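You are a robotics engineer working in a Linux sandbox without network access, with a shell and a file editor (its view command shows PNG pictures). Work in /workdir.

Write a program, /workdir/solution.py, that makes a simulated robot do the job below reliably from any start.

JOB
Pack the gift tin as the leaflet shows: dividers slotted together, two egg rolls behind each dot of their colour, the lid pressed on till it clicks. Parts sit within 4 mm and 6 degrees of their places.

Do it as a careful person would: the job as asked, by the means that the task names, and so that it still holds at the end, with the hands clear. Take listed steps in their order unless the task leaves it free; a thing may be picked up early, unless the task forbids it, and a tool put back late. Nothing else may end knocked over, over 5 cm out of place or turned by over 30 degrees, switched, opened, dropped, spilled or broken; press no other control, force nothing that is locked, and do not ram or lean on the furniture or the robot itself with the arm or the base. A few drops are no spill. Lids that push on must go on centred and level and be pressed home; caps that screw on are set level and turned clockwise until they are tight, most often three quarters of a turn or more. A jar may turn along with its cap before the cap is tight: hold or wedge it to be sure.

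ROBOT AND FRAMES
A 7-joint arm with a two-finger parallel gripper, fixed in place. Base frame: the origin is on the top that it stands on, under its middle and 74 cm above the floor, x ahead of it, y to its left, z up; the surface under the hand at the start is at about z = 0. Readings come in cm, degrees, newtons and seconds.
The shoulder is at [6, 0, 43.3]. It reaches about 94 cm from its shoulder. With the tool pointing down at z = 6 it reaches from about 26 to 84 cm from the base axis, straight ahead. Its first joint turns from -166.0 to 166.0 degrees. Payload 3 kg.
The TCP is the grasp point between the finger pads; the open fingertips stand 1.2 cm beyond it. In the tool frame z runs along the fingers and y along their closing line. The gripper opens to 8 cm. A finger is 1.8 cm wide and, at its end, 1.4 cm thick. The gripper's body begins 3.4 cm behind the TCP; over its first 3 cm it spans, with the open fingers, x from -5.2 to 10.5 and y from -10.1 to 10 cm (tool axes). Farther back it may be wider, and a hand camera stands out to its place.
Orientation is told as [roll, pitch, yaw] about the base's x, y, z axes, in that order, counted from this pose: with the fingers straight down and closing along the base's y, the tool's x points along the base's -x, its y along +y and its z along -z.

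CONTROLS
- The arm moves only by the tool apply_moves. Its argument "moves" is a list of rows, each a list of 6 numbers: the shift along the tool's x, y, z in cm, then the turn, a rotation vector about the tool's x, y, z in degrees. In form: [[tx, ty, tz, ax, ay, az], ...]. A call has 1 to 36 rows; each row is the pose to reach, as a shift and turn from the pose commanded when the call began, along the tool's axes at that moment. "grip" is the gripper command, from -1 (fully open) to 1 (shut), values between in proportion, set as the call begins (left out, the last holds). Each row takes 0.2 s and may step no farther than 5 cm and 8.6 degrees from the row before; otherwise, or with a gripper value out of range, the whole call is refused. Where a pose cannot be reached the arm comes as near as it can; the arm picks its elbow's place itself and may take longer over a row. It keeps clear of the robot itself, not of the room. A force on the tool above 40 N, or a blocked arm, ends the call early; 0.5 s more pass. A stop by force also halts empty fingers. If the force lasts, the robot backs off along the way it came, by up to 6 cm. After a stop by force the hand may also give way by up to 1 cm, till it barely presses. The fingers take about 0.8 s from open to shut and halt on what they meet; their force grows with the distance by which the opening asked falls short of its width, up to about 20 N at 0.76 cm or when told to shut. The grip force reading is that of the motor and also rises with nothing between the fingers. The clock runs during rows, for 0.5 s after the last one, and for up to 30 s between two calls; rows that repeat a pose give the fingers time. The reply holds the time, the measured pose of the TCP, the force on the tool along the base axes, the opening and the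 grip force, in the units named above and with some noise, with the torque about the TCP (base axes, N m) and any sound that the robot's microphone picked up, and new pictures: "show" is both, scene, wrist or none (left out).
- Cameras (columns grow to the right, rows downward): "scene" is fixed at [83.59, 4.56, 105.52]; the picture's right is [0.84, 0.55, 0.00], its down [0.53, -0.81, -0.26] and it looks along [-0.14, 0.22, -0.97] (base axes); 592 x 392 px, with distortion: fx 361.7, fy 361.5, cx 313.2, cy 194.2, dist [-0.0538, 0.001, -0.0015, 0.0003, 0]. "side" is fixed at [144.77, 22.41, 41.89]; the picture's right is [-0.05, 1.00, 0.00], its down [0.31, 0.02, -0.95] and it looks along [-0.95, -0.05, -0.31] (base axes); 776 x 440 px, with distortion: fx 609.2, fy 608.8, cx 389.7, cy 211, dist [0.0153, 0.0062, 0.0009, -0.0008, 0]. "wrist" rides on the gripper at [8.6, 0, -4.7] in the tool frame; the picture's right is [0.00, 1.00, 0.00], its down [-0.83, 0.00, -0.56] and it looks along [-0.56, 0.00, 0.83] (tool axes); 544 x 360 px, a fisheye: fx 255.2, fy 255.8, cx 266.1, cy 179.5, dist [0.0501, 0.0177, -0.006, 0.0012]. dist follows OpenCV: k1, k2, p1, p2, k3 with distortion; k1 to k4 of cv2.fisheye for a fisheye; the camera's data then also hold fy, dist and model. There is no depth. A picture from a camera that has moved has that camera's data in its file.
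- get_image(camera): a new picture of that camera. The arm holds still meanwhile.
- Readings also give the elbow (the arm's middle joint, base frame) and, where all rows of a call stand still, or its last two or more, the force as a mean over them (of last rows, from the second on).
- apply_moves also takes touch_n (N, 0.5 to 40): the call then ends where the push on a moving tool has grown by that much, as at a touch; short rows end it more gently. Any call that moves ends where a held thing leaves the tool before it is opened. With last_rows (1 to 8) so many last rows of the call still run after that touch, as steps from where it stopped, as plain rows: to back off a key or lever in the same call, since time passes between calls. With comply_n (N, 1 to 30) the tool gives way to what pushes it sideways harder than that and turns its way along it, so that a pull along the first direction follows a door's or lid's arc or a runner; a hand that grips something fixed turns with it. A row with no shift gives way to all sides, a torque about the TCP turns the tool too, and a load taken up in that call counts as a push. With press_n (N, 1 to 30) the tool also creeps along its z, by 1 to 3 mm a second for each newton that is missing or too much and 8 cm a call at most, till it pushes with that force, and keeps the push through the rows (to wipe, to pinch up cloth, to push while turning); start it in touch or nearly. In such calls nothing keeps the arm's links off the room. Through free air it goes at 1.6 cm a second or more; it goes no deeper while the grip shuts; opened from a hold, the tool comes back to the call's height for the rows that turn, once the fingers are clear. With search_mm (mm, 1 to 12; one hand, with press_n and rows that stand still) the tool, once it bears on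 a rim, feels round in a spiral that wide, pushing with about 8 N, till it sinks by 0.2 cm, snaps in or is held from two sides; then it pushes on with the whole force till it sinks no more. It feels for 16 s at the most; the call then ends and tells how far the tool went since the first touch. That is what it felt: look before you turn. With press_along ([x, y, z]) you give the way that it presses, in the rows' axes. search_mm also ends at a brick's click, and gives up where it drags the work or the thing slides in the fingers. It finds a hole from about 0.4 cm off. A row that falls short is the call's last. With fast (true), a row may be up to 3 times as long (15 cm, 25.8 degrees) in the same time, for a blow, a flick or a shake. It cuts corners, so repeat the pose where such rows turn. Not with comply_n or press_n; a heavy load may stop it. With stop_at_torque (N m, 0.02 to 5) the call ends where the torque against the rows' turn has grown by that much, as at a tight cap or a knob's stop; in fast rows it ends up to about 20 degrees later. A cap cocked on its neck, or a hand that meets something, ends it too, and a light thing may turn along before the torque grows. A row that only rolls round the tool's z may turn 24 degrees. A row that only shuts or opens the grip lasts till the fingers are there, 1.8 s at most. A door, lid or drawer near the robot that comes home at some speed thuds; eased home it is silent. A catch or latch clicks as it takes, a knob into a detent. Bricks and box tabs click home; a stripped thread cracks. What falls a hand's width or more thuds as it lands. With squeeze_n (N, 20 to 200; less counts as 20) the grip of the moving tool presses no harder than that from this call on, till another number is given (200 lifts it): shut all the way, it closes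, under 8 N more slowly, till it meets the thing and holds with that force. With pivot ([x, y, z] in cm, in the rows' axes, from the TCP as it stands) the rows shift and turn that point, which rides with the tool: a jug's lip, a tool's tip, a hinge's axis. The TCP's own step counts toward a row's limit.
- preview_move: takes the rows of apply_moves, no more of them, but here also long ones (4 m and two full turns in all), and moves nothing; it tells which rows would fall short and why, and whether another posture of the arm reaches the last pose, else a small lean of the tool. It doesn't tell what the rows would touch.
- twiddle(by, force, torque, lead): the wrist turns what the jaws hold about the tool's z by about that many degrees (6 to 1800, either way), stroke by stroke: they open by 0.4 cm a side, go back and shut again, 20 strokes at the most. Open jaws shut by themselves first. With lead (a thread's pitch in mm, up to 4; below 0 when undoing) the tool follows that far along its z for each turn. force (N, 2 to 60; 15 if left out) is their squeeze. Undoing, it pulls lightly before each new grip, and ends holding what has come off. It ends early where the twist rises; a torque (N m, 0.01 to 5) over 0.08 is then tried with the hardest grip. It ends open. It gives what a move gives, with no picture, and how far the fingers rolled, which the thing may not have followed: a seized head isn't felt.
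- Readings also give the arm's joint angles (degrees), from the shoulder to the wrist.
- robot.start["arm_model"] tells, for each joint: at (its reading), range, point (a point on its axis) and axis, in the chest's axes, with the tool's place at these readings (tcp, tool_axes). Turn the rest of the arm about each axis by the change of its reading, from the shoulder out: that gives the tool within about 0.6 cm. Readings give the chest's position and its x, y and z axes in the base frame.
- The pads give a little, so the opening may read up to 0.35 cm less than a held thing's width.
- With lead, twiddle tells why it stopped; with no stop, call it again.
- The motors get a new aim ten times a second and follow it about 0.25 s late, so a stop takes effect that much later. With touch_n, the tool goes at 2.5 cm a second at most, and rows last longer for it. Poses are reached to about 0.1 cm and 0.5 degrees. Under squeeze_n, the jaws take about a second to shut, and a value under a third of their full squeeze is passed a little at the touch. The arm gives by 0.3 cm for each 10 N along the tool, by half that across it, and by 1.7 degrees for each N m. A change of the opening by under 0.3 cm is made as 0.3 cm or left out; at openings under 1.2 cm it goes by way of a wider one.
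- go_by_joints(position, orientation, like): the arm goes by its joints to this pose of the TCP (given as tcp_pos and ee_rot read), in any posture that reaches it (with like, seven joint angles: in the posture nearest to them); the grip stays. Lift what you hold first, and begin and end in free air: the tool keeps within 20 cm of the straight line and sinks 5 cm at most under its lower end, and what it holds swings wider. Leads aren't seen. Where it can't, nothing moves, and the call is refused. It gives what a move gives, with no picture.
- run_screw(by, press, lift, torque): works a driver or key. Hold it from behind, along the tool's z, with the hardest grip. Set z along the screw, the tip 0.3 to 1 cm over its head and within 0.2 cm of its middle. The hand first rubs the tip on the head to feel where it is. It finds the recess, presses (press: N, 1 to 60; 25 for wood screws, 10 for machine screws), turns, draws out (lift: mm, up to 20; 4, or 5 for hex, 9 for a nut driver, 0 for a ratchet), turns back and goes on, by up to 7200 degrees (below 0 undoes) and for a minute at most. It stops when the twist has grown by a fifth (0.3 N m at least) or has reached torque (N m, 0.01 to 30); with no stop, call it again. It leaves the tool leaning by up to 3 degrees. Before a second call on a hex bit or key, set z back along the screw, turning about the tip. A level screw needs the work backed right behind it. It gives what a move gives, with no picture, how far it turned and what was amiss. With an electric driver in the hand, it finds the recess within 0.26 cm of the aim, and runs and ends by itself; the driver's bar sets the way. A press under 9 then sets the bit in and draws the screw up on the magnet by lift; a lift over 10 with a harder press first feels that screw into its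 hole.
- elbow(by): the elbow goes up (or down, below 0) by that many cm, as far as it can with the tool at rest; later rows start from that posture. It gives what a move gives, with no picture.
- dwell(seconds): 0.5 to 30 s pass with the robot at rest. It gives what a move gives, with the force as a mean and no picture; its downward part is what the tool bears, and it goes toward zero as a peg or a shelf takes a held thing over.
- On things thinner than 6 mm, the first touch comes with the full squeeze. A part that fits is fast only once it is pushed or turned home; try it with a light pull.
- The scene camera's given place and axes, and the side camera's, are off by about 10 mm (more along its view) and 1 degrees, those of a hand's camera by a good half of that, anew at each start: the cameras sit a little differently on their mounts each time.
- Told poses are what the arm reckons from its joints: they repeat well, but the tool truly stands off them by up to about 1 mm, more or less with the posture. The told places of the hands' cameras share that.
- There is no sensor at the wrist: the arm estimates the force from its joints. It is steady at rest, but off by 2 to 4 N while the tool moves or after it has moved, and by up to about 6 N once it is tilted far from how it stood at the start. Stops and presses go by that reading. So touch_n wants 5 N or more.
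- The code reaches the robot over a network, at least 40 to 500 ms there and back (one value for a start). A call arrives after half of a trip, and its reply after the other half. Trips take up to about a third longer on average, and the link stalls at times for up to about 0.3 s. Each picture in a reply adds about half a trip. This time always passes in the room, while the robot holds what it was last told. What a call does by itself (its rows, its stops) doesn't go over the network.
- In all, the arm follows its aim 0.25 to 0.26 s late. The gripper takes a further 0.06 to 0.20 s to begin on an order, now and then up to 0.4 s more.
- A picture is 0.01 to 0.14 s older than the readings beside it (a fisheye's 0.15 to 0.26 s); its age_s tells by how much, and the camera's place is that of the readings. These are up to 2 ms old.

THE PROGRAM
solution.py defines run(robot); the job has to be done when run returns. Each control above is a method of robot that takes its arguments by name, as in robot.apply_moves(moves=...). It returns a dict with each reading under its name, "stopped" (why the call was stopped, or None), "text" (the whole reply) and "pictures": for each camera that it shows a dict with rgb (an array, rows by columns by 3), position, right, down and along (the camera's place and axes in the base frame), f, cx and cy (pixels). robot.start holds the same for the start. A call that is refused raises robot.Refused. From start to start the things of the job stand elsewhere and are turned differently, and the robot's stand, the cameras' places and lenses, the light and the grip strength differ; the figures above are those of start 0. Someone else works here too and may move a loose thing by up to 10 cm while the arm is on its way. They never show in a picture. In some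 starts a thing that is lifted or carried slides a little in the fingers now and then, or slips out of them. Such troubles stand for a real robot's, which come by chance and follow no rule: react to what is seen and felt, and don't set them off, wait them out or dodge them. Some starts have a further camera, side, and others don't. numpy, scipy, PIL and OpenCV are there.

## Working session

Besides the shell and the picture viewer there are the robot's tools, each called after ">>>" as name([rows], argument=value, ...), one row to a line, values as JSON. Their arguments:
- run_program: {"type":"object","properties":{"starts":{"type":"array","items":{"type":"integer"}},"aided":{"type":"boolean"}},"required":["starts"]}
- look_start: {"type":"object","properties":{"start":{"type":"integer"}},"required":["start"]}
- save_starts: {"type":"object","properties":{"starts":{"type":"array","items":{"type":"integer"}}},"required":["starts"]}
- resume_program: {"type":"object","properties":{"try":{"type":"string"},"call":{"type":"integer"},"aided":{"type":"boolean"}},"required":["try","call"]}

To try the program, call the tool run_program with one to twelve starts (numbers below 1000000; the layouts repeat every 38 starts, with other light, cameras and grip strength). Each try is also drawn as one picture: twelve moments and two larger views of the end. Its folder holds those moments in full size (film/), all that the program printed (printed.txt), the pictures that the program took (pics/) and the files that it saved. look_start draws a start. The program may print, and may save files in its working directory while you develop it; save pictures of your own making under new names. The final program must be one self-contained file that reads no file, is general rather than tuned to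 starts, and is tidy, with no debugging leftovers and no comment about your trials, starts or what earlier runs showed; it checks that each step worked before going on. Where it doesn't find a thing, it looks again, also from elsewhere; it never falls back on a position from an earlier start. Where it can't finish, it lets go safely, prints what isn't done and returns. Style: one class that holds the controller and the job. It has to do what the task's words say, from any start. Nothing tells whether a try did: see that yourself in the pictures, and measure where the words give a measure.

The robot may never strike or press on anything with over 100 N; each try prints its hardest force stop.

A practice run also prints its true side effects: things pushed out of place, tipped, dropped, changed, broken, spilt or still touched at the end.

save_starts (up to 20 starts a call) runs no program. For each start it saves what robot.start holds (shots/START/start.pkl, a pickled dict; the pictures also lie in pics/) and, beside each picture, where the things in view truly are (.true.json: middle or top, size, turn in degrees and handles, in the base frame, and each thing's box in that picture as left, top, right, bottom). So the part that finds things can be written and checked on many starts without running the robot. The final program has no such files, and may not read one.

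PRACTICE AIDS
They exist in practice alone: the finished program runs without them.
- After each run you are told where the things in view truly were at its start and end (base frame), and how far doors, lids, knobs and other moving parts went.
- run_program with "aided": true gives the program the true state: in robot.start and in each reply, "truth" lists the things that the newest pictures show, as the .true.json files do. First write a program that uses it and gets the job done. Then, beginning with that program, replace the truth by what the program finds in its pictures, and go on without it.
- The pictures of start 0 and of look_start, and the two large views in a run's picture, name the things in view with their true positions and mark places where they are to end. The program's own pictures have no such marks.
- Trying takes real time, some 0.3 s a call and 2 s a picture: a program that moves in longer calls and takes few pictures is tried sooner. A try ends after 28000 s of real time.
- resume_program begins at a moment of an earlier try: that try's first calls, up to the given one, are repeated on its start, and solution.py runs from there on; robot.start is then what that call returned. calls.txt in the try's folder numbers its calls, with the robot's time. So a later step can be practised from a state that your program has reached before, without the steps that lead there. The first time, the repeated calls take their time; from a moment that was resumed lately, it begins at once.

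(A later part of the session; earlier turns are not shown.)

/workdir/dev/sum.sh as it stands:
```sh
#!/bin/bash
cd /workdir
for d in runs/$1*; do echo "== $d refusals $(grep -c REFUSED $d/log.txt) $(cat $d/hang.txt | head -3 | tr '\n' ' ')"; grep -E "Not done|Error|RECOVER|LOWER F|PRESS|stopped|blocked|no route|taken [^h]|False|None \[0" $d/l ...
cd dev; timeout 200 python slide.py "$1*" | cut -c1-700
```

>>> run_program(starts=[115,100,101,102,103,104,105,106,107,108,109,110], aided=true)

```text
start 115: the program ran to its end; ended at 938 s after 576 calls; force stops 0; side effects: none; picture: runs/036_start115/film.png
truly, at the start (base frame, cm): long divider middle [21.5, 26.0, 5.1], turned 22.0 degrees; short divider middle [18.7, 15.8, 5.1], turned 112.0 degrees; short divider middle [22.7, 17.4, 5.1], turned 112.0 degrees; short divider middle [26.6, 18.9, 5.1], turned 112.0 degrees; short divider middle [30.5, 20.4, 5.1], turned 112.0 degrees; plain egg roll middle [74.1, 24.1, 5.1], turned -77.0 degrees; plain egg roll middle [70.9, 17.8, 5.1], turned -30.0 degrees; cocoa egg roll middle [84.3, 21.0, 5.1], turned 17.0 degrees; cocoa egg roll middle [65.2, 22.0, 5.1], turned 64.0 degrees; green tea egg roll middle [66.4, 16.7, 5.1], turned 111.0 degrees; green tea egg roll middle [78.6, 25.2, 5.1], turned 158.0 degrees; strawberry egg roll middle [75.4, 18.8, 5.1], turned -155.0 degrees; strawberry egg roll middle [83.1, 26.2, 5.1], turned -108.0 degrees; black sesame egg roll middle [69.7, 23.1, 5.1], turned -61.0 degrees; black sesame egg roll middle [79.9, 19.9, 5.1], turned -14.0 degrees; gift tin lid middle [27.5, 36.1, 2.2], turned 0.0 degrees
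truly, at the end (base frame, cm): long divider middle [48.1, 21.8, 5.4], turned 0.0 degrees; short divider middle [52.0, 21.8, 5.4], turned 90.0 degrees; short divider middle [49.4, 21.8, 5.4], turned 90.0 degrees; short divider middle [46.8, 21.9, 5.4], turned 90.0 degrees; short divider middle [44.2, 21.9, 5.4], turned 90.0 degrees; plain egg roll middle [42.7, 20.4, 5.8], turned -74.0 degrees; plain egg roll middle [42.7, 23.1, 5.8], turned -13.0 degrees; cocoa egg roll middle [45.4, 23.1, 5.8], turned -58.0 degrees; cocoa egg roll middle [45.5, 20.5, 5.8], turned 37.0 degrees; green tea egg roll middle [48.0, 23.0, 5.8], turned 99.0 degrees; green tea egg roll middle [48.1, 20.5, 5.8], turned 131.0 degrees; strawberry egg roll middle [50.7, 23.1, 5.8], turned -93.0 degrees; strawberry egg roll middle [50.7, 20.5, 5.8], turned 150.0 degrees; black sesame egg roll middle [53.3, 20.6, 5.8], turned -89.0 degrees; black sesame egg roll middle [53.4, 23.2, 5.8], turned 46.0 degrees; gift tin lid middle [48.1, 21.8, 8.5], turned 0.0 degrees

start 100: the program ran to its end; ended at 822 s after 575 calls; force stops 0; side effects: none; picture: runs/036_start100/film.png
truly, at the start (base frame, cm): long divider middle [24.2, 19.9, 5.1], turned 6.0 degrees; short divider middle [18.8, 10.8, 5.1], turned 96.0 degrees; short divider middle [23.0, 11.3, 5.1], turned 96.0 degrees; short divider middle [27.2, 11.7, 5.1], turned 96.0 degrees; short divider middle [31.4, 12.2, 5.1], turned 96.0 degrees; plain egg roll middle [72.5, 22.7, 5.1], turned -76.0 degrees; plain egg roll middle [69.3, 16.4, 5.1], turned -29.0 degrees; cocoa egg roll middle [82.7, 19.7, 5.1], turned 18.0 degrees; cocoa egg roll middle [63.6, 20.6, 5.1], turned 65.0 degrees; green tea egg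 roll middle [64.9, 15.3, 5.1], turned 112.0 degrees; green tea egg roll middle [77.0, 23.8, 5.1], turned 159.0 degrees; strawberry egg roll middle [73.8, 17.5, 5.1], turned -154.0 degrees; strawberry egg roll middle [81.5, 24.9, 5.1], turned -107.0 degrees; black sesame egg roll middle [68.1, 21.7, 5.1], turned -60.0 degrees; black sesame egg roll middle [78.3, 18.6, 5.1], turned -13.0 degrees; gift tin lid middle [26.4, 32.3, 2.2], turned -18.0 degrees
truly, at the end (base frame, cm): long divider middle [48.1, 21.8, 5.4], turned 0.0 degrees; short divider middle [52.1, 21.9, 5.4], turned 90.0 degrees; short divider middle [49.4, 21.8, 5.4], turned 90.0 degrees; short divider middle [46.8, 21.8, 5.4], turned 90.0 degrees; short divider middle [44.2, 21.8, 5.4], turned 90.0 degrees; plain egg roll middle [42.7, 20.4, 5.8], turned -121.0 degrees; plain egg roll middle [42.8, 23.0, 5.8], turned 0.0 degrees; cocoa egg roll middle [45.4, 23.1, 5.8], turned -41.0 degrees; cocoa egg roll middle [45.4, 20.5, 5.8], turned 52.0 degrees; green tea egg roll middle [48.1, 23.1, 5.8], turned 98.0 degrees; green tea egg roll middle [48.1, 20.5, 5.8], turned 116.0 degrees; strawberry egg roll middle [50.8, 23.1, 5.8], turned -151.0 degrees; strawberry egg roll middle [50.6, 20.6, 5.8], turned -166.0 degrees; black sesame egg roll middle [53.3, 20.5, 5.8], turned -89.0 degrees; black sesame egg roll middle [53.3, 23.1, 5.8], turned 48.0 degrees; gift tin lid middle [48.1, 21.8, 8.5], turned 0.0 degrees

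start 101: the program ran to its end; ended at 894 s after 586 calls; force stops 0; side effects: none; picture: runs/036_start101/film.png
truly, at the start (base frame, cm): long divider middle [24.7, 25.7, 5.1], turned 5.0 degrees; short divider middle [19.2, 16.6, 5.1], turned 95.0 degrees; short divider middle [23.4, 17.0, 5.1], turned 95.0 degrees; short divider middle [27.6, 17.4, 5.1], turned 95.0 degrees; short divider middle [31.8, 17.8, 5.1], turned 95.0 degrees; plain egg roll middle [76.8, 19.5, 5.1], turned -100.0 degrees; plain egg roll middle [71.4, 15.0, 5.1], turned -53.0 degrees; cocoa egg roll middle [85.0, 12.6, 5.1], turned -6.0 degrees; cocoa egg roll middle [67.7, 21.1, 5.1], turned 41.0 degrees; green tea egg roll middle [66.8, 15.7, 5.1], turned 88.0 degrees; green tea egg roll middle [81.3, 18.7, 5.1], turned 135.0 degrees; strawberry egg roll middle [75.9, 14.2, 5.1], turned -178.0 degrees; strawberry egg roll middle [85.9, 18.0, 5.1], turned -131.0 degrees; black sesame egg roll middle [72.3, 20.3, 5.1], turned -84.0 degrees; black sesame egg roll middle [80.4, 13.4, 5.1], turned -37.0 degrees; gift tin lid middle [25.0, 43.2, 2.2], turned 5.0 degrees
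truly, at the end (base frame, cm): long divider middle [48.0, 21.9, 5.4], turned 0.0 degrees; short divider middle [52.0, 21.8, 5.4], turned 90.0 degrees; short divider middle [49.3, 21.9, 5.4], turned 90.0 degrees; short divider middle [46.7, 21.8, 5.4], turned 90.0 degrees; short divider middle [44.0, 21.9, 5.4], turned 90.0 degrees; plain egg roll middle [42.7, 23.1, 5.8], turned -15.0 degrees; plain egg roll middle [42.7, 20.6, 5.8], turned -75.0 degrees; cocoa egg roll middle [45.3, 20.5, 5.8], turned -71.0 degrees; cocoa egg roll middle [45.3, 23.2, 5.8], turned 21.0 degrees; green tea egg roll middle [48.0, 20.6, 5.8], turned 98.0 degrees; green tea egg roll middle [48.0, 23.1, 5.8], turned 87.0 degrees; strawberry egg roll middle [50.7, 20.6, 5.8], turned 162.0 degrees; strawberry egg roll middle [50.6, 23.2, 5.8], turned 134.0 degrees; black sesame egg roll middle [53.3, 23.2, 5.8], turned -44.0 degrees; black sesame egg roll middle [53.4, 20.5, 5.8], turned 33.0 degrees; gift tin lid middle [48.0, 21.9, 8.5], turned 0.0 degrees

start 102: the program ran to its end; ended at 865 s after 546 calls; force stops 0; side effects: none; picture: runs/036_start102/film.png
truly, at the start (base frame, cm): long divider middle [26.5, 30.8, 5.1], turned 21.0 degrees; short divider middle [23.5, 20.6, 5.1], turned 111.0 degrees; short divider middle [27.5, 22.1, 5.1], turned 111.0 degrees; short divider middle [31.4, 23.6, 5.1], turned 111.0 degrees; short divider middle [35.3, 25.1, 5.1], turned 111.0 degrees; plain egg roll middle [76.0, 18.8, 5.1], turned -87.0 degrees; plain egg roll middle [71.6, 13.2, 5.1], turned -40.0 degrees; cocoa egg roll middle [85.4, 13.8, 5.1], turned 7.0 degrees; cocoa egg roll middle [66.8, 18.4, 5.1], turned 54.0 degrees; green tea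 egg roll middle [67.0, 13.0, 5.1], turned 101.0 degrees; green tea egg roll middle [80.6, 19.0, 5.1], turned 148.0 degrees; strawberry egg roll middle [76.2, 13.4, 5.1], turned -165.0 degrees; strawberry egg roll middle [85.2, 19.2, 5.1], turned -118.0 degrees; black sesame egg roll middle [71.4, 18.6, 5.1], turned -71.0 degrees; black sesame egg roll middle [80.8, 13.6, 5.1], turned -24.0 degrees; gift tin lid middle [28.3, 40.6, 2.2], turned -2.0 degrees
truly, at the end (base frame, cm): long divider middle [53.1, 26.7, 5.4], turned 0.0 degrees; short divider middle [57.1, 26.7, 5.4], turned 90.0 degrees; short divider middle [54.5, 26.7, 5.4], turned 90.0 degrees; short divider middle [51.8, 26.7, 5.4], turned 90.0 degrees; short divider middle [49.1, 26.7, 5.4], turned 90.0 degrees; plain egg roll middle [47.8, 25.5, 5.8], turned -105.0 degrees; plain egg roll middle [47.8, 27.9, 5.8], turned 0.0 degrees; cocoa egg roll middle [50.4, 27.9, 5.8], turned -26.0 degrees; cocoa egg roll middle [50.5, 25.6, 5.8], turned 49.0 degrees; green tea egg roll middle [53.1, 28.0, 5.8], turned 130.0 degrees; green tea egg roll middle [53.0, 25.6, 5.8], turned -138.0 degrees; strawberry egg roll middle [55.6, 27.9, 5.8], turned 177.0 degrees; strawberry egg roll middle [55.7, 25.5, 5.8], turned -165.0 degrees; black sesame egg roll middle [58.4, 25.5, 5.8], turned -45.0 degrees; black sesame egg roll middle [58.4, 27.9, 5.8], turned 31.0 degrees; gift tin lid middle [53.1, 26.7, 8.4], turned 0.0 degrees

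start 103: the program ran to its end; ended at 892 s after 595 calls; force stops 0; side effects: none; picture: runs/036_start103/film.png
truly, at the start (base frame, cm): long divider middle [44.3, 11.3, 5.1], turned -132.0 degrees; short divider middle [42.1, 21.7, 5.1], turned -42.0 degrees; short divider middle [39.3, 18.5, 5.1], turned -42.0 degrees; short divider middle [36.5, 15.4, 5.1], turned -42.0 degrees; short divider middle [33.7, 12.2, 5.1], turned -42.0 degrees; plain egg roll middle [19.6, -34.1, 5.1], turned 168.0 degrees; plain egg roll middle [15.2, -28.5, 5.1], turned -145.0 degrees; cocoa egg roll middle [12.4, -42.0, 5.1], turned -98.0 degrees; cocoa egg roll middle [21.5, -25.1, 5.1], turned -51.0 degrees; green tea egg roll middle [16.2, -24.0, 5.1], turned -4.0 degrees; green tea egg roll middle [18.7, -38.6, 5.1], turned 43.0 degrees; strawberry egg roll middle [14.3, -33.0, 5.1], turned 90.0 degrees; strawberry egg roll middle [17.7, -43.1, 5.1], turned 137.0 degrees; black sesame egg roll middle [20.5, -29.6, 5.1], turned -176.0 degrees; black sesame egg roll middle [13.4, -37.5, 5.1], turned -129.0 degrees; gift tin lid middle [51.0, 4.0, 2.2], turned -112.0 degrees
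truly, at the end (base frame, cm): long divider middle [30.9, -6.9, 5.4], turned -135.0 degrees; short divider middle [33.7, -4.2, 5.4], turned -45.0 degrees; short divider middle [31.8, -6.0, 5.4], turned -45.0 degrees; short divider middle [30.0, -7.8, 5.4], turned -45.0 degrees; short divider middle [28.2, -9.7, 5.4], turned -45.0 degrees; plain egg roll middle [35.6, -4.1, 5.8], turned -120.0 degrees; plain egg roll middle [33.8, -2.2, 5.8], turned -74.0 degrees; cocoa egg roll middle [31.9, -4.1, 5.8], turned 3.0 degrees; cocoa egg roll middle [33.7, -5.9, 5.8], turned -40.0 degrees; green tea egg roll middle [30.0, -6.0, 5.8], turned 52.0 degrees; green tea egg roll middle [31.9, -7.8, 5.8], turned 40.0 degrees; strawberry egg roll middle [28.2, -7.8, 5.8], turned 117.0 degrees; strawberry egg roll middle [29.9, -9.7, 5.8], turned -166.0 degrees; black sesame egg roll middle [28.1, -11.6, 5.8], turned -165.0 degrees; black sesame egg roll middle [26.2, -9.8, 5.8], turned -87.0 degrees; gift tin lid middle [30.9, -7.0, 8.4], turned -135.0 degrees

start 104: the program ran to its end; ended at 938 s after 546 calls; force stops 0; side effects: none; picture: runs/036_start104/film.png
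truly, at the start (base frame, cm): long divider middle [21.8, 28.8, 5.1], turned 12.0 degrees; short divider middle [17.4, 19.2, 5.1], turned 102.0 degrees; short divider middle [21.5, 20.0, 5.1], turned 102.0 degrees; short divider middle [25.6, 20.9, 5.1], turned 102.0 degrees; short divider middle [29.7, 21.7, 5.1], turned 102.0 degrees; plain egg roll middle [73.5, 33.8, 5.1], turned -110.0 degrees; plain egg roll middle [67.3, 30.4, 5.1], turned -63.0 degrees; cocoa egg roll middle [80.2, 25.6, 5.1], turned -16.0 degrees; cocoa egg roll middle [64.8, 37.0, 5.1], turned 31.0 degrees; green tea egg roll middle [63.0, 32.0, 5.1], turned 78.0 degrees; green tea egg roll middle [77.8, 32.2, 5.1], turned 125.0 degrees; strawberry egg roll middle [71.6, 28.8, 5.1], turned 172.0 degrees; strawberry egg roll middle [82.1, 30.6, 5.1], turned -141.0 degrees; black sesame egg roll middle [69.2, 35.4, 5.1], turned -94.0 degrees; black sesame egg roll middle [75.9, 27.2, 5.1], turned -47.0 degrees; gift tin lid middle [19.9, 43.6, 2.2], turned -15.0 degrees
truly, at the end (base frame, cm): long divider middle [43.1, 26.8, 5.4], turned 0.0 degrees; short divider middle [47.0, 26.8, 5.4], turned 90.0 degrees; short divider middle [44.4, 26.8, 5.4], turned 90.0 degrees; short divider middle [41.8, 26.8, 5.4], turned 90.0 degrees; short divider middle [39.1, 26.8, 5.4], turned 90.0 degrees; plain egg roll middle [37.7, 28.2, 5.8], turned -30.0 degrees; plain egg roll middle [37.8, 25.5, 5.8], turned 2.0 degrees; cocoa egg roll middle [40.4, 25.6, 5.8], turned -86.0 degrees; cocoa egg roll middle [40.5, 28.0, 5.8], turned -9.0 degrees; green tea egg roll middle [43.1, 25.4, 5.8], turned 53.0 degrees; green tea egg roll middle [43.1, 28.0, 5.8], turned 70.0 degrees; strawberry egg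 roll middle [45.7, 25.5, 5.8], turned 147.0 degrees; strawberry egg roll middle [45.7, 28.0, 5.8], turned 135.0 degrees; black sesame egg roll middle [48.3, 28.0, 5.8], turned -45.0 degrees; black sesame egg roll middle [48.3, 25.4, 5.8], turned -87.0 degrees; gift tin lid middle [43.1, 26.8, 8.4], turned 0.0 degrees

start 105: the program ran to its end; ended at 834 s after 586 calls; force stops 0; side effects: none; picture: runs/036_start105/film.png
truly, at the start (base frame, cm): long divider middle [29.3, -4.6, 5.1], turned -53.0 degrees; short divider middle [18.7, -4.6, 5.1], turned 37.0 degrees; short divider middle [21.3, -7.9, 5.1], turned 37.0 degrees; short divider middle [23.8, -11.3, 5.1], turned 37.0 degrees; short divider middle [26.3, -14.7, 5.1], turned 37.0 degrees; plain egg roll middle [68.0, -42.4, 5.1], turned -128.0 degrees; plain egg roll middle [61.0, -43.9, 5.1], turned -81.0 degrees; cocoa egg roll middle [72.0, -52.3, 5.1], turned -34.0 degrees; cocoa egg roll middle [60.7, -36.8, 5.1], turned 13.0 degrees; green tea egg roll middle [57.4, -41.1, 5.1], turned 60.0 degrees; green tea egg roll middle [71.6, -45.2, 5.1], turned 107.0 degrees; strawberry egg roll middle [64.7, -46.7, 5.1], turned 154.0 degrees; strawberry egg roll middle [75.3, -48.0, 5.1], turned -159.0 degrees; black sesame egg roll middle [64.3, -39.6, 5.1], turned -112.0 degrees; black sesame egg roll middle [68.3, -49.5, 5.1], turned -65.0 degrees; gift tin lid middle [42.4, 6.9, 2.2], turned -23.0 degrees
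truly, at the end (base frame, cm): long divider middle [49.4, -18.5, 5.4], turned 135.0 degrees; short divider middle [52.2, -21.3, 5.4], turned 45.0 degrees; short divider middle [50.4, -19.5, 5.4], turned 45.0 degrees; short divider middle [48.5, -17.6, 5.4], turned 45.0 degrees; short divider middle [46.7, -15.7, 5.4], turned 45.0 degrees; plain egg roll middle [46.6, -13.9, 5.8], turned -75.0 degrees; plain egg roll middle [44.8, -15.8, 5.8], turned -90.0 degrees; cocoa egg roll middle [46.6, -17.6, 5.8], turned -161.0 degrees; cocoa egg roll middle [48.5, -15.7, 5.8], turned 66.0 degrees; green tea egg roll middle [48.5, -19.5, 5.8], turned 38.0 degrees; green tea egg roll middle [50.4, -17.7, 5.8], turned 55.0 degrees; strawberry egg roll middle [50.4, -21.4, 5.8], turned 117.0 degrees; strawberry egg roll middle [52.2, -19.5, 5.8], turned 89.0 degrees; black sesame egg roll middle [54.1, -21.4, 5.8], turned -134.0 degrees; black sesame egg roll middle [52.2, -23.3, 5.8], turned -117.0 degrees; gift tin lid middle [49.5, -18.5, 8.4], turned -45.0 degrees

start 106: the program ran to its end; ended at 933 s after 624 calls; force stops 0; side effects: none; picture: runs/036_start106/film.png
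truly, at the start (base frame, cm): long divider middle [24.5, 17.3, 5.1], turned -5.0 degrees; short divider middle [17.4, 9.4, 5.1], turned 85.0 degrees; short divider middle [21.6, 9.0, 5.1], turned 85.0 degrees; short divider middle [25.8, 8.6, 5.1], turned 85.0 degrees; short divider middle [30.0, 8.2, 5.1], turned 85.0 degrees; plain egg roll middle [75.0, 23.0, 5.1], turned -123.0 degrees; plain egg roll middle [68.2, 21.0, 5.1], turned -76.0 degrees; cocoa egg roll middle [79.8, 13.4, 5.1], turned -29.0 degrees; cocoa egg roll middle [67.3, 28.0, 5.1], turned 18.0 degrees; green tea egg roll middle [64.4, 23.5, 5.1], turned 65.0 degrees; green tea egg roll middle [78.9, 20.5, 5.1], turned 112.0 degrees; strawberry egg roll middle [72.1, 18.5, 5.1], turned 159.0 degrees; strawberry egg roll middle [82.7, 17.9, 5.1], turned -154.0 degrees; black sesame egg roll middle [71.2, 25.5, 5.1], turned -107.0 degrees; black sesame egg roll middle [75.9, 15.9, 5.1], turned -60.0 degrees; gift tin lid middle [20.3, 31.6, 2.2], turned -33.0 degrees
truly, at the end (base frame, cm): long divider middle [48.1, 21.8, 5.4], turned -180.0 degrees; short divider middle [52.1, 21.8, 5.4], turned 90.0 degrees; short divider middle [49.4, 21.8, 5.4], turned 90.0 degrees; short divider middle [46.8, 21.8, 5.4], turned 90.0 degrees; short divider middle [44.1, 21.8, 5.4], turned 90.0 degrees; plain egg roll middle [42.7, 23.0, 5.8], turned -150.0 degrees; plain egg roll middle [42.7, 20.4, 5.8], turned -104.0 degrees; cocoa egg roll middle [45.5, 20.4, 5.8], turned 64.0 degrees; cocoa egg roll middle [45.4, 23.0, 5.8], turned -9.0 degrees; green tea egg roll middle [48.0, 20.4, 5.8], turned 53.0 degrees; green tea egg roll middle [48.0, 22.9, 5.8], turned 71.0 degrees; strawberry egg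 roll middle [50.6, 20.4, 5.8], turned 134.0 degrees; strawberry egg roll middle [50.7, 23.0, 5.8], turned 164.0 degrees; black sesame egg roll middle [53.4, 23.0, 5.8], turned -74.0 degrees; black sesame egg roll middle [53.3, 20.5, 5.8], turned -72.0 degrees; gift tin lid middle [48.1, 21.8, 8.5], turned 0.0 degrees

start 107: the program ran to its end; ended at 1013 s after 555 calls; force stops 0; side effects: none; picture: runs/036_start107/film.png
truly, at the start (base frame, cm): long divider middle [27.8, 17.9, 5.1], turned -30.0 degrees; short divider middle [18.1, 13.6, 5.1], turned 60.0 degrees; short divider middle [21.8, 11.5, 5.1], turned 60.0 degrees; short divider middle [25.5, 9.5, 5.1], turned 60.0 degrees; short divider middle [29.1, 7.4, 5.1], turned 60.0 degrees; plain egg roll middle [79.3, 22.4, 5.1], turned -103.0 degrees; plain egg roll middle [73.7, 18.2, 5.1], turned -56.0 degrees; cocoa egg roll middle [87.1, 15.1, 5.1], turned -9.0 degrees; cocoa egg roll middle [70.4, 24.4, 5.1], turned 38.0 degrees; green tea egg roll middle [69.2, 19.2, 5.1], turned 85.0 degrees; green tea egg roll middle [83.8, 21.4, 5.1], turned 132.0 degrees; strawberry egg roll middle [78.2, 17.1, 5.1], turned 179.0 degrees; strawberry egg roll middle [88.3, 20.4, 5.1], turned -134.0 degrees; black sesame egg roll middle [74.9, 23.4, 5.1], turned -87.0 degrees; black sesame egg roll middle [82.6, 16.1, 5.1], turned -40.0 degrees; gift tin lid middle [22.3, 36.5, 2.2], turned 16.0 degrees
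truly, at the end (base frame, cm): long divider middle [48.1, 21.8, 5.4], turned -1.0 degrees; short divider middle [52.1, 21.8, 5.4], turned 90.0 degrees; short divider middle [49.4, 21.8, 5.4], turned -90.0 degrees; short divider middle [46.8, 21.8, 5.4], turned 89.0 degrees; short divider middle [44.1, 21.9, 5.4], turned 90.0 degrees; plain egg roll middle [42.7, 23.0, 5.8], turned -45.0 degrees; plain egg roll middle [42.8, 20.5, 5.8], turned 17.0 degrees; cocoa egg roll middle [45.5, 20.5, 5.8], turned -146.0 degrees; cocoa egg roll middle [45.4, 23.1, 5.8], turned 5.0 degrees; green tea egg roll middle [48.1, 20.6, 5.8], turned 128.0 degrees; green tea egg roll middle [48.1, 23.0, 5.8], turned 88.0 degrees; strawberry egg roll middle [50.6, 20.4, 5.8], turned 147.0 degrees; strawberry egg roll middle [50.7, 23.1, 5.8], turned 120.0 degrees; black sesame egg roll middle [53.4, 23.1, 5.8], turned -119.0 degrees; black sesame egg roll middle [53.4, 20.4, 5.8], turned -87.0 degrees; gift tin lid middle [48.1, 21.8, 8.4], turned 0.0 degrees

start 108: the program ran to its end; ended at 632 s after 443 calls; force stops 0; side effects: none; picture: runs/036_start108/film.png
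truly, at the start (base frame, cm): long divider middle [27.6, 29.1, 5.1], turned 7.0 degrees; short divider middle [22.4, 19.9, 5.1], turned 97.0 degrees; short divider middle [26.6, 20.4, 5.1], turned 97.0 degrees; short divider middle [30.8, 20.9, 5.1], turned 97.0 degrees; short divider middle [34.9, 21.4, 5.1], turned 97.0 degrees; plain egg roll middle [79.3, 24.8, 5.1], turned -91.0 degrees; plain egg roll middle [74.6, 19.4, 5.1], turned -44.0 degrees; cocoa egg roll middle [88.4, 19.3, 5.1], turned 3.0 degrees; cocoa egg roll middle [70.1, 24.9, 5.1], turned 50.0 degrees; green tea egg roll middle [70.0, 19.5, 5.1], turned 97.0 degrees; green tea egg roll middle [83.9, 24.7, 5.1], turned 144.0 degrees; strawberry egg roll middle [79.2, 19.4, 5.1], turned -169.0 degrees; strawberry egg roll middle [88.5, 24.7, 5.1], turned -122.0 degrees; black sesame egg roll middle [74.7, 24.8, 5.1], turned -75.0 degrees; black sesame egg roll middle [83.8, 19.3, 5.1], turned -28.0 degrees; gift tin lid middle [30.2, 41.0, 2.2], turned -17.0 degrees
truly, at the end (base frame, cm): long divider middle [53.1, 26.8, 5.4], turned 0.0 degrees; short divider middle [57.0, 26.9, 5.4], turned 90.0 degrees; short divider middle [54.4, 26.8, 5.4], turned 90.0 degrees; short divider middle [51.7, 26.8, 5.4], turned 90.0 degrees; short divider middle [49.1, 26.8, 5.4], turned 91.0 degrees; plain egg roll middle [47.8, 25.5, 5.8], turned -120.0 degrees; plain egg roll middle [47.8, 28.1, 5.8], turned 17.0 degrees; cocoa egg roll middle [50.4, 28.1, 5.8], turned -101.0 degrees; cocoa egg roll middle [50.4, 25.5, 5.8], turned 36.0 degrees; green tea egg roll middle [53.0, 28.1, 5.8], turned 84.0 degrees; green tea egg roll middle [53.0, 25.5, 5.8], turned 55.0 degrees; strawberry egg roll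 middle [55.7, 28.0, 5.8], turned 164.0 degrees; strawberry egg roll middle [88.4, 24.7, 5.1], turned -121.0 degrees; black sesame egg roll middle [74.7, 24.8, 5.1], turned -75.0 degrees; black sesame egg roll middle [83.8, 19.3, 5.1], turned -28.0 degrees; gift tin lid middle [30.2, 41.0, 2.2], turned -17.0 degrees

start 109: the program ran to its end; ended at 1018 s after 561 calls; force stops 0; side effects: none; picture: runs/036_start109/film.png
truly, at the start (base frame, cm): long divider middle [25.6, 27.6, 5.1], turned 18.0 degrees; short divider middle [22.2, 17.6, 5.1], turned 108.0 degrees; short divider middle [26.2, 18.9, 5.1], turned 108.0 degrees; short divider middle [30.2, 20.2, 5.1], turned 108.0 degrees; short divider middle [34.2, 21.4, 5.1], turned 108.0 degrees; plain egg roll middle [65.9, 15.5, 5.1], turned -102.0 degrees; plain egg roll middle [60.3, 11.1, 5.1], turned -55.0 degrees; cocoa egg roll middle [73.8, 8.3, 5.1], turned -8.0 degrees; cocoa egg roll middle [56.9, 17.3, 5.1], turned 39.0 degrees; green tea egg roll middle [55.8, 12.1, 5.1], turned 86.0 degrees; green tea egg roll middle [70.4, 14.5, 5.1], turned 133.0 degrees; strawberry egg roll middle [64.8, 10.2, 5.1], turned -180.0 degrees; strawberry egg roll middle [74.9, 13.6, 5.1], turned -133.0 degrees; black sesame egg roll middle [61.4, 16.4, 5.1], turned -86.0 degrees; black sesame egg roll middle [69.3, 9.2, 5.1], turned -39.0 degrees; gift tin lid middle [24.6, 37.1, 2.2], turned -4.0 degrees
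truly, at the end (base frame, cm): long divider middle [53.1, 26.9, 5.4], turned 0.0 degrees; short divider middle [57.1, 26.9, 5.4], turned 90.0 degrees; short divider middle [54.4, 26.8, 5.4], turned 90.0 degrees; short divider middle [51.8, 26.9, 5.4], turned 90.0 degrees; short divider middle [49.2, 26.8, 5.4], turned 90.0 degrees; plain egg roll middle [47.7, 28.1, 5.8], turned -60.0 degrees; plain egg roll middle [47.8, 25.6, 5.8], turned -28.0 degrees; cocoa egg roll middle [50.4, 25.5, 5.8], turned -26.0 degrees; cocoa egg roll middle [50.4, 28.1, 5.8], turned 52.0 degrees; green tea egg roll middle [53.0, 25.5, 5.8], turned 113.0 degrees; green tea egg roll middle [53.0, 28.2, 5.8], turned 147.0 degrees; strawberry egg roll middle [55.6, 25.5, 5.8], turned -153.0 degrees; strawberry egg roll middle [55.6, 28.1, 5.8], turned -136.0 degrees; black sesame egg roll middle [58.3, 28.1, 5.8], turned -75.0 degrees; black sesame egg roll middle [58.3, 25.6, 5.8], turned -12.0 degrees; gift tin lid middle [53.1, 26.9, 8.5], turned 0.0 degrees

start 110: the program ran to its end; ended at 882 s after 575 calls; force stops 0; side effects: none; picture: runs/036_start110/film.png
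truly, at the start (base frame, cm): long divider middle [35.8, 1.5, 5.1], turned -52.0 degrees; short divider middle [25.2, 1.2, 5.1], turned 38.0 degrees; short divider middle [27.8, -2.1, 5.1], turned 38.0 degrees; short divider middle [30.4, -5.4, 5.1], turned 38.0 degrees; short divider middle [33.0, -8.7, 5.1], turned 38.0 degrees; plain egg roll middle [57.5, -40.7, 5.1], turned -142.0 degrees; plain egg roll middle [50.4, -40.4, 5.1], turned -95.0 degrees; cocoa egg roll middle [58.9, -51.2, 5.1], turned -48.0 degrees; cocoa egg roll middle [51.8, -33.4, 5.1], turned -1.0 degrees; green tea egg roll middle [47.5, -36.7, 5.1], turned 46.0 degrees; green tea egg roll middle [60.3, -44.3, 5.1], turned 93.0 degrees; strawberry egg roll middle [53.2, -44.0, 5.1], turned 140.0 degrees; strawberry egg roll middle [63.1, -47.9, 5.1], turned -173.0 degrees; black sesame egg roll middle [54.6, -37.0, 5.1], turned -126.0 degrees; black sesame egg roll middle [56.0, -47.6, 5.1], turned -79.0 degrees; gift tin lid middle [39.9, 9.4, 2.2], turned -39.0 degrees
truly, at the end (base frame, cm): long divider middle [49.4, -18.5, 5.4], turned -45.0 degrees; short divider middle [52.2, -21.3, 5.4], turned 45.0 degrees; short divider middle [50.3, -19.4, 5.4], turned 45.0 degrees; short divider middle [48.4, -17.5, 5.4], turned 46.0 degrees; short divider middle [46.6, -15.7, 5.4], turned 45.0 degrees; plain egg roll middle [46.5, -13.9, 5.8], turned -75.0 degrees; plain egg roll middle [44.7, -15.8, 5.8], turned -44.0 degrees; cocoa egg roll middle [46.4, -17.6, 5.8], turned -72.0 degrees; cocoa egg roll middle [48.3, -15.8, 5.8], turned 6.0 degrees; green tea egg roll middle [48.4, -19.4, 5.8], turned 68.0 degrees; green tea egg roll middle [50.3, -17.6, 5.8], turned 70.0 degrees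; strawberry egg roll middle [50.3, -21.3, 5.8], turned -180.0 degrees; strawberry egg roll middle [52.1, -19.5, 5.8], turned -166.0 degrees; black sesame egg roll middle [54.0, -21.3, 5.8], turned -104.0 degrees; black sesame egg roll middle [52.2, -23.2, 5.8], turned -89.0 degrees; gift tin lid middle [49.4, -18.5, 8.4], turned -45.0 degrees
```

```bash
cd /workdir; dev/sum.sh 036 2>&1 | cut -c1-220 | head -70; tail -30 runs/036_start108/log.txt | cut -c1-250; grep -n "TAKE roll\|taken" runs/036_start108/log.txt | cut -c1-160 | tail -20
```

```text
== runs/036_start100 refusals 0 
  #352 apply t514 [0 0 0 0 0 0] p[64.83 15.27  7.83] F[0.3 0.6 0. ] w1.82/1.3 stopped in row 1: the held thing left the tool; the commanded pose is now the measured one  
  #565 apply t806 [-0.   -0.01  0.25 -0.    0.   -0.  ] p[48.08 21.8   9.18] F[-0.3  1.3  1.4] w5.88/19.5 stopped in row 2: the force on the tool changed by as much as wa
== runs/036_start101 refusals 0 
== runs/036_start102 refusals 0 
== runs/036_start103 refusals 8 
  #55 apply t125 [-0.78 -0.02  2.49  0.2   0.41 -0.05] p[30.84 -7.01  9.25] F[ 4.5  0.8 -1.1] w0.16/21.5 stopped in row 5: the force on the tool changed by as much as was
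  #585 apply t877 [ 0.01 -0.01  0.23 -0.   -0.    0.  ] p[30.96 -7.    9.23] F[-0.8 -1.6  1.3] w5.88/22.6 stopped in row 2: the force on the tool changed by as much as wa
== runs/036_start104 refusals 0 
  #512 apply t864 [-0.02 -0.04 -7.98  0.    0.    0.  ] p[19.83 43.48 14.44] F[ 0.3 -0.2 -0.5] w5.07/0.1 stopped in row 7: the held thing left the tool; the commanded pos
[#515 t868] taken None w 8.01 0.1 tilt 0 [0.01 0.   2.88] [ 91.  22. -15. 143.  20.  17.  73.]
[#515 t868] RECOVER lid
  #536 apply t918 [ 0.02  0.01  0.28 -0.   -0.   -0.  ] p[43.1  26.79  9.21] F[ 0.2 -0.4  2.6] w5.87/18.5 stopped in row 2: the force on the tool changed by as much as wa
== runs/036_start105 refusals 4 
== runs/036_start106 refusals 10 
== runs/036_start107 refusals 1 
== runs/036_start108 refusals 0 
Not done, as a roll does not go into its place. Still to be packed: black sesame roll, black sesame roll, strawberry roll, lid.
== runs/036_start109 refusals 0 
== runs/036_start110 refusals 0 
  #565 apply t864 [ 0.02  0.03  0.27 -0.    0.   -0.  ] p[ 51.8  -20.87   9.27] F[ 0.5 -1.3 -1.1] w5.87/19.8 stopped in row 2: the force on the tool changed by as much as
== runs/036_start115 refusals 0 
036_start100 535 #217 plain egg go_by z25 d[ 0.  -0.   0.3] w1.93/0.3 
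036_start101 546 
036_start102 507 
036_start103 547 #230 plain egg go_by z20 d[-0.1 -0.   0.3] w1.92/0.8  | #510 black ses apply z15 d[-0.2 -0.   0.3] w1.88/0.5 
036_start104 505 #392 strawberr go_by z32 d[-0.2 -0.1  0.3] w1.90/0.2 
036_start105 541 
036_start106 573 #511 strawberr apply z18 d[0.1 0.  0.2] w1.94/0.6 
036_start107 514 #418 strawberr apply z18 d[-0.1  0.1  0.2] w1.85/1.1 
036_start108 411 #427 strawberr go_by z20 d[-0.1  0.2  0.1] w1.93/0.1  | #436 strawberr go_by z19 d[-0.1 -0.2  0.1] w1.93/0.5  | #441 strawberr apply z8 d[ 0.2 -0.  -0.2] w1.93/1.4 
036_start109 521 #487 black ses apply z17 d[-0.1  0.   0.3] w1.91/0.6 
036_start110 535 #217 plain egg apply z18 d[ 0.  -0.   0.3] w1.93/0.9  | #222 plain egg go_by z20 d[0.1 0.  0.4] w1.93/0.7  | #451 strawberr go_by z25 d[0.  0.  0.3] w1.91/0.6  | #462 strawberr apply z13 d[-0.   0.   0.3
036_start115 535 
[#291 t432] track tin  True [0.64] [-0.03 -0.01 -0.    0.01  0.03  0.07]
[#291 t432] lower true-belief [0.05 0.09 0.02] dyaw 0.0 tilt 0(0.1)
[#299 t443] shows tin True [] c0.70 m0.08 [-0.2 -0.2] true-belief [0.09 0.13 0.  ] dyaw 0.0 tilt 0(0.2)
[#299 t443] TAKE roll green tea [69.99 19.36  0.78]
[#303 t449] track block  True [0.82] [ 0.03 -0.01  0.01  0.    0.   -0.02]
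[#311 t459] grip 2.13/0.0 1.85/0.8 1.85/0.8 1.85/0.7 1.85/1.1
[#313 t463] taken hand w 1.85 1.1 tilt 0 [0.01 0.   6.94] [ 14.  40.   3.  99.  -3.  42. -41.]
[#320 t469] track tin  True [0.49] [-0.03  0.01 -0.02 -0.07  0.05 -0.13]
[#320 t469] lower true-belief [0.02 0.12 0.03] dyaw 0.0 tilt 0(0.2)
[#334 t486] shows tin True [] c0.71 m0.06 [-0.1 -0.2] true-belief [0.07 0.13 0.04] dyaw 0.0 tilt 0(0.3)
[#334 t486] TAKE roll green tea [83.9  24.54  0.79]
[#338 t494] track block  True [0.76] [ 0.    0.05  0.05  0.    0.   -0.03]
[#349 t507] grip 2.17/0.0 1.89/0.2 1.89/1.4 1.89/1.0 1.89/0.9
[#357 t516] taken hand w 1.89 0.5 tilt 22 [-0.01  0.    7.03] [  16.   59.    2.   70.  -17.   31. -149.]
[#361 t521] track tin  True [0.7] [ 0.05 -0.    0.03 -0.03 -0.02  0.07]
[#361 t521] lower true-belief [ 0.17  0.03 -0.07] dyaw 0.0 tilt 0(0.3)
[#372 t535] shows tin True [] c0.82 m0.16 [-0.2  0. ] true-belief [ 0.14  0.09 -0.  ] dyaw 0.0 tilt 0(0.3)
[#372 t535] TAKE roll strawberry [79.22 19.25  0.85]
[#376 t541] track block  True [0.74] [-0.04 -0.06 -0.03  0.    0.   -0.07]
[#385 t552] grip 2.17/0.1 1.89/0.6 1.89/0.9 1.89/0.9 1.89/0.9
[#393 t561] taken hand w 1.89 1.1 tilt 0 [-0.02  0.    7.05] [ 13.  56.   2.  69.  -2.  55. -43.]
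[#400 t568] track tin  True [0.49] [-0.02 -0.   -0.04 -0.03  0.01  0.  ]
[#400 t568] lower true-belief [-0.    0.11 -0.11] dyaw 0.0 tilt 0(0.2)
[#411 t582] shows tin True [] c0.65 m0.13 [-0.2 -0.1] true-belief [0.01 0.04 0.05] dyaw 0.0 tilt 0(0.3)
[#411 t582] TAKE roll strawberry [88.47 24.44  0.81]
[#415 t591] track block  True [0.75] [0.   0.05 0.01 0.   0.   0.24]
[#420 t598] grip 2.20/0.0 1.93/1.1
[#425 t605] taken hand w 1.93 0.6 tilt 30 [-0.04  0.    7.  ] [  11.   68.    8.   59.  -16.   24. -170.]
Not done, as a roll does not go into its place. Still to be packed: black sesame roll, black sesame roll, strawberry roll, lid.
[#443 t632] END
19:[#56 t107] taken hand w 0.14 40.7 tilt 12 [0.02 0.   6.26] [ 28.   6.   9. 158. -27.  26. -35.]
26:[#86 t149] taken hand w 0.14 40.9 tilt 22 [-0.03  0.    6.17] [ 30.   4.  14. 159. -33.  36. -23.]
33:[#115 t191] taken hand w 0.14 40.9 tilt 22 [-0.    0.    6.24] [ -8.   1.  56. 164. -30.  35. -20.]
40:[#147 t236] taken hand w 0.1 41.0 tilt 30 [-0.02  0.    7.65] [ 37.  -3.  22. 165. -24.  45. -17.]
48:[#169 t272] TAKE roll plain [74.6  19.32  0.79]
51:[#189 t296] taken hand w 1.93 1.1 tilt -0 [-0.02  0.    6.96] [21. 47. -7. 86.  6. 48. 58.]
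55:[#207 t316] TAKE roll plain [79.25 24.67  0.81]
58:[#218 t334] taken hand w 1.85 1.4 tilt 0 [0.01 0.   7.  ] [ 18.  60.   1.  62.  -1.  58. -40.]
62:[#232 t353] TAKE roll cocoa [88.38 19.05  0.78]
65:[#250 t380] taken hand w 1.82 1.7 tilt 30 [-0.02  0.    7.98] [  12.   62.    1.   66.  -19.   24. -151.]
69:[#264 t400] TAKE roll cocoa [70.09 24.78  0.83]
72:[#284 t425] taken hand w 1.85 1.0 tilt 0 [0.01 0.   6.97] [ 30.  43. -10.  94.  10.  44. -44.]
76:[#299 t443] TAKE roll green tea [69.99 19.36  0.78]
79:[#313 t463] taken hand w 1.85 1.1 tilt 0 [0.01 0.   6.94] [ 14.  40.   3.  99.  -3.  42. -41.]
83:[#334 t486] TAKE roll green tea [83.9  24.54  0.79]
86:[#357 t516] taken hand w 1.89 0.5 tilt 22 [-0.01  0.    7.03] [  16.   59.    2.   70.  -17.   31. -149.]
90:[#372 t535] TAKE roll strawberry [79.22 19.25  0.85]
93:[#393 t561] taken hand w 1.89 1.1 tilt 0 [-0.02  0.    7.05] [ 13.  56.   2.  69.  -2.  55. -43.]
97:[#411 t582] TAKE roll strawberry [88.47 24.44  0.81]
100:[#425 t605] taken hand w 1.93 0.6 tilt 30 [-0.04  0.    7.  ] [  11.   68.    8.   59.  -16.   24. -170.]
```

```bash
cd /workdir; cat dev/p2_arm.py
```

```text
# ---------------------------------------------------------------- the arm

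SHOULDER, UPPER_ARM, FOREARM, WRIST = np.array([(6, 0, 43.3), (8.25, 0, 31.6), (-8.25, 0, 38.4), (-8.8, 0, 20.7)])
RANGES = np.array([(-164, 164), (-99, 99), (-164, 164), (33, 174), (-164, 164), (-33, 179), (-209, 119)], float)
HAND_BALLS = np.array([(x, y, -4.5, 1.1) for x in (-0.9, 0.9) for y in np.linspace(-9, 9, 11)]
                      + [(0, y, -7.6, 3.0) for y in np.linspace(-7.3, 7.3, 6)]
                      + [(-4.4, -0.9, -5.2, 1.0), (-4.4, 0.9, -5.2, 1.0), (-3.6, 0, -7, 2.2), (9.2, 0, -5.6, 2.2),
                         (6.5, 0, -7.3, 1.0), (0, -6, -13.5, 3.0), (0, 0, -12.5, 4.5), (0, 0, -16.5, 4.5)])


def spin(axis, angles):
    """Rotation matrices about the y (1) or z (2) axis, for an array of angles."""
    c, s = np.cos(np.radians(angles)), np.sin(np.radians(angles))
    i, j = (axis + 1) % 3, (axis + 2) % 3
    R = np.zeros(np.shape(angles) + (3, 3))
    R[..., axis, axis], R[..., i, i], R[..., j, j], R[..., j, i], R[..., i, j] = 1, c, c, s, -s
    return R


def links(q):
    """Elbow, wrist and tool poses for rows of joint angles."""
    q = np.atleast_2d(q).T
    R = spin(2, q[0]) @ spin(1, q[1]) @ spin(2, q[2])
    elbow = SHOULDER + R @ UPPER_ARM
    R = R @ spin(1, q[3])
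    wrist = elbow + R @ FOREARM
    R = R @ spin(2, q[4]) @ spin(1, q[5])
    tools = np.tile(np.eye(4), (len(R), 1, 1))
    tools[:, :3, 3], tools[:, :3, :3] = wrist + R @ WRIST, R @ spin(2, q[6])
    return elbow, wrist, tools


def postures(T):
    """Rows of joint angles that put the tool at pose T, with the last joint stepped through its range."""
    q7, wrist_side, shoulder_side = [a.ravel() for a in np.meshgrid(np.arange(-206, 118, 3.0), (1, -1), (1, -1))]
    R = T[:3, :3] @ spin(2, -q7)
    d = T[:3, 3] - R @ WRIST - SHOULDER
    bend = ((d ** 2).sum(1) - UPPER_ARM @ UPPER_ARM - FOREARM @ FOREARM) / (2 * norm(UPPER_ARM) * norm(FOREARM))
    straight = np.arctan2(UPPER_ARM[0], UPPER_ARM[2]) - np.arctan2(FOREARM[0], FOREARM[2])
    q4 = np.degrees(straight + np.arccos(np.clip(bend, -1, 1)))
    a, _, b = (spin(1, -q4) @ UPPER_ARM + FOREARM).T
    x, y, z = np.einsum("nij,ni->jn", R, d)
    sine = -y / a
    cosine = wrist_side * np.sqrt(np.maximum(1 - sine ** 2, 0))
    q5 = np.degrees(np.arctan2(sine, cosine))
    q6 = (np.degrees(np.arctan2(a * cosine, b) - np.arctan2(x, z)) + 90) % 360 - 90
    R = R @ spin(1, -q6) @ spin(2, -q5) @ spin(1, -q4)
    s = shoulder_side
    q1, q2, q3 = np.degrees([np.arctan2(s * R[:, 1, 2], s * R[:, 0, 2]), s * np.arccos(np.clip(R[:, 2, 2], -1, 1)),
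                             np.arctan2(s * R[:, 2, 1], -s * R[:, 2, 0])])
    q = np.stack([q1, q2, q3, q4, q5, q6, q7], 1)
    return q[(np.abs(bend) < 1) & (np.abs(sine) < 1) & ((q > RANGES[:, 0] + 2) & (q < RANGES[:, 1] - 2)).all(1)]


def strain(q):
    """How awkward rows of joint angles are: near the ends of their ranges, twisted, or folded up."""
    q = np.atleast_2d(q)
    spare = np.minimum(q - RANGES[:, 0], RANGES[:, 1] - q)
    _, wrist, tools = links(q)
    flange = tools[:, :3, 3] - WRIST[2] * tools[:, :3, 2]
    crowded = sum(np.maximum(23 - norm((p - SHOULDER)[:, :2], axis=1), 0) for p in (wrist, flange))
    return ((3 * np.exp(-spare / 9)).sum(1) + (q[:, 2] / 90) ** 2 + (q[:, 4] / 90) ** 2
            + np.maximum(q[:, 3] - 163, 0) / 3 + 0.7 * crowded)


@functools.lru_cache(4096)
def least_strain(entries):
    """How awkward the arm is at best with the tool at the pose that has these entries."""
    q = postures(np.reshape(entries, (4, 4)))
    return strain(q).min() if len(q) else np.inf


def obstacle(T, x, y, z, rounding=0.0):
    span = limits(x, y, z)
    return np.r_[inv(T @ pose(span.mean(1)))[:3].ravel(), (span[:, 1] - span[:, 0]) / 2, rounding]


def gaps(balls, obstacles):
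    """For each row of balls (x, y, z, radius), the least distance to the obstacles."""
    o = np.array(obstacles)
    back = o[:, :12].reshape(-1, 3, 4)
    local = (balls[..., :3] @ back[:, :, :3].reshape(-1, 3).T).reshape(balls.shape[:-1] + (-1, 3)) + back[:, :, 3]
    out = np.abs(local) - o[:, 12:15]
    distance = norm(np.maximum(out, 0), axis=-1) + np.minimum(out.max(-1), 0) - o[:, 15]
    return (distance - balls[..., 3:]).min((-2, -1))


def finger_balls(opening):
    return np.array([(0, s * (opening / 2 + y), z, 0.95) for s in (-1, 1)
                     for y, z in ((0.6, 0.3), (0.7, -1.0), (1.7, -2.4))])


def part_balls(kind):
    x, y = HALF[kind]
    return np.array([(u, v, z, 0) for u in np.linspace(-x, x, int(x) + 2) for v in (-y, y) for z in (0, 2, 4)])


STAND = [obstacle(pose(), 200, 200, (-20, 0)), obstacle(pose(), (-20, 14.5), (-14, 22), (0, 10)),
         obstacle(pose((-16.5, 17, 0)), 0, 0, (0, 150), 4.0)]
COLUMN = [obstacle(pose(), (-3, 6), 0.5, (10, 16), 6.8), obstacle(pose(), (6, 6), 0, (10, 44), 5.8)]


def hand_gaps(tools, balls, obstacles):
    """For an array of tool poses, how far the balls that ride on the tool keep from everything."""
    tools = np.asarray(tools)
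    middles = balls[:, :3] @ tools[:, :3, :3].transpose(0, 2, 1) + tools[:, None, :3, 3]
    return gaps(np.concatenate([middles, np.tile(balls[:, 3:], (len(tools), 1, 1))], 2), STAND + COLUMN + obstacles)


def arm_gaps(q, obstacles):
    """For rows of joint angles, how far the arm's links keep from the room."""
    elbow, wrist, tools = links(q)
    chain = [(tools[:, :3, 3] - WRIST[2] * tools[:, :3, 2], 6.0), (wrist, 8.5), ((2 * wrist + elbow) / 3, 8.5),
             ((wrist + 2 * elbow) / 3, 8.0), (elbow, 10.0), ((elbow + SHOULDER) / 2, 8.0)]
    return gaps(np.stack([np.c_[p, np.full(len(p), r)] for p, r in chain], 1), STAND + obstacles)


def between(a, b):
    return np.linspace(a, b, int(np.abs(b - a).max() / 2) + 3)
```

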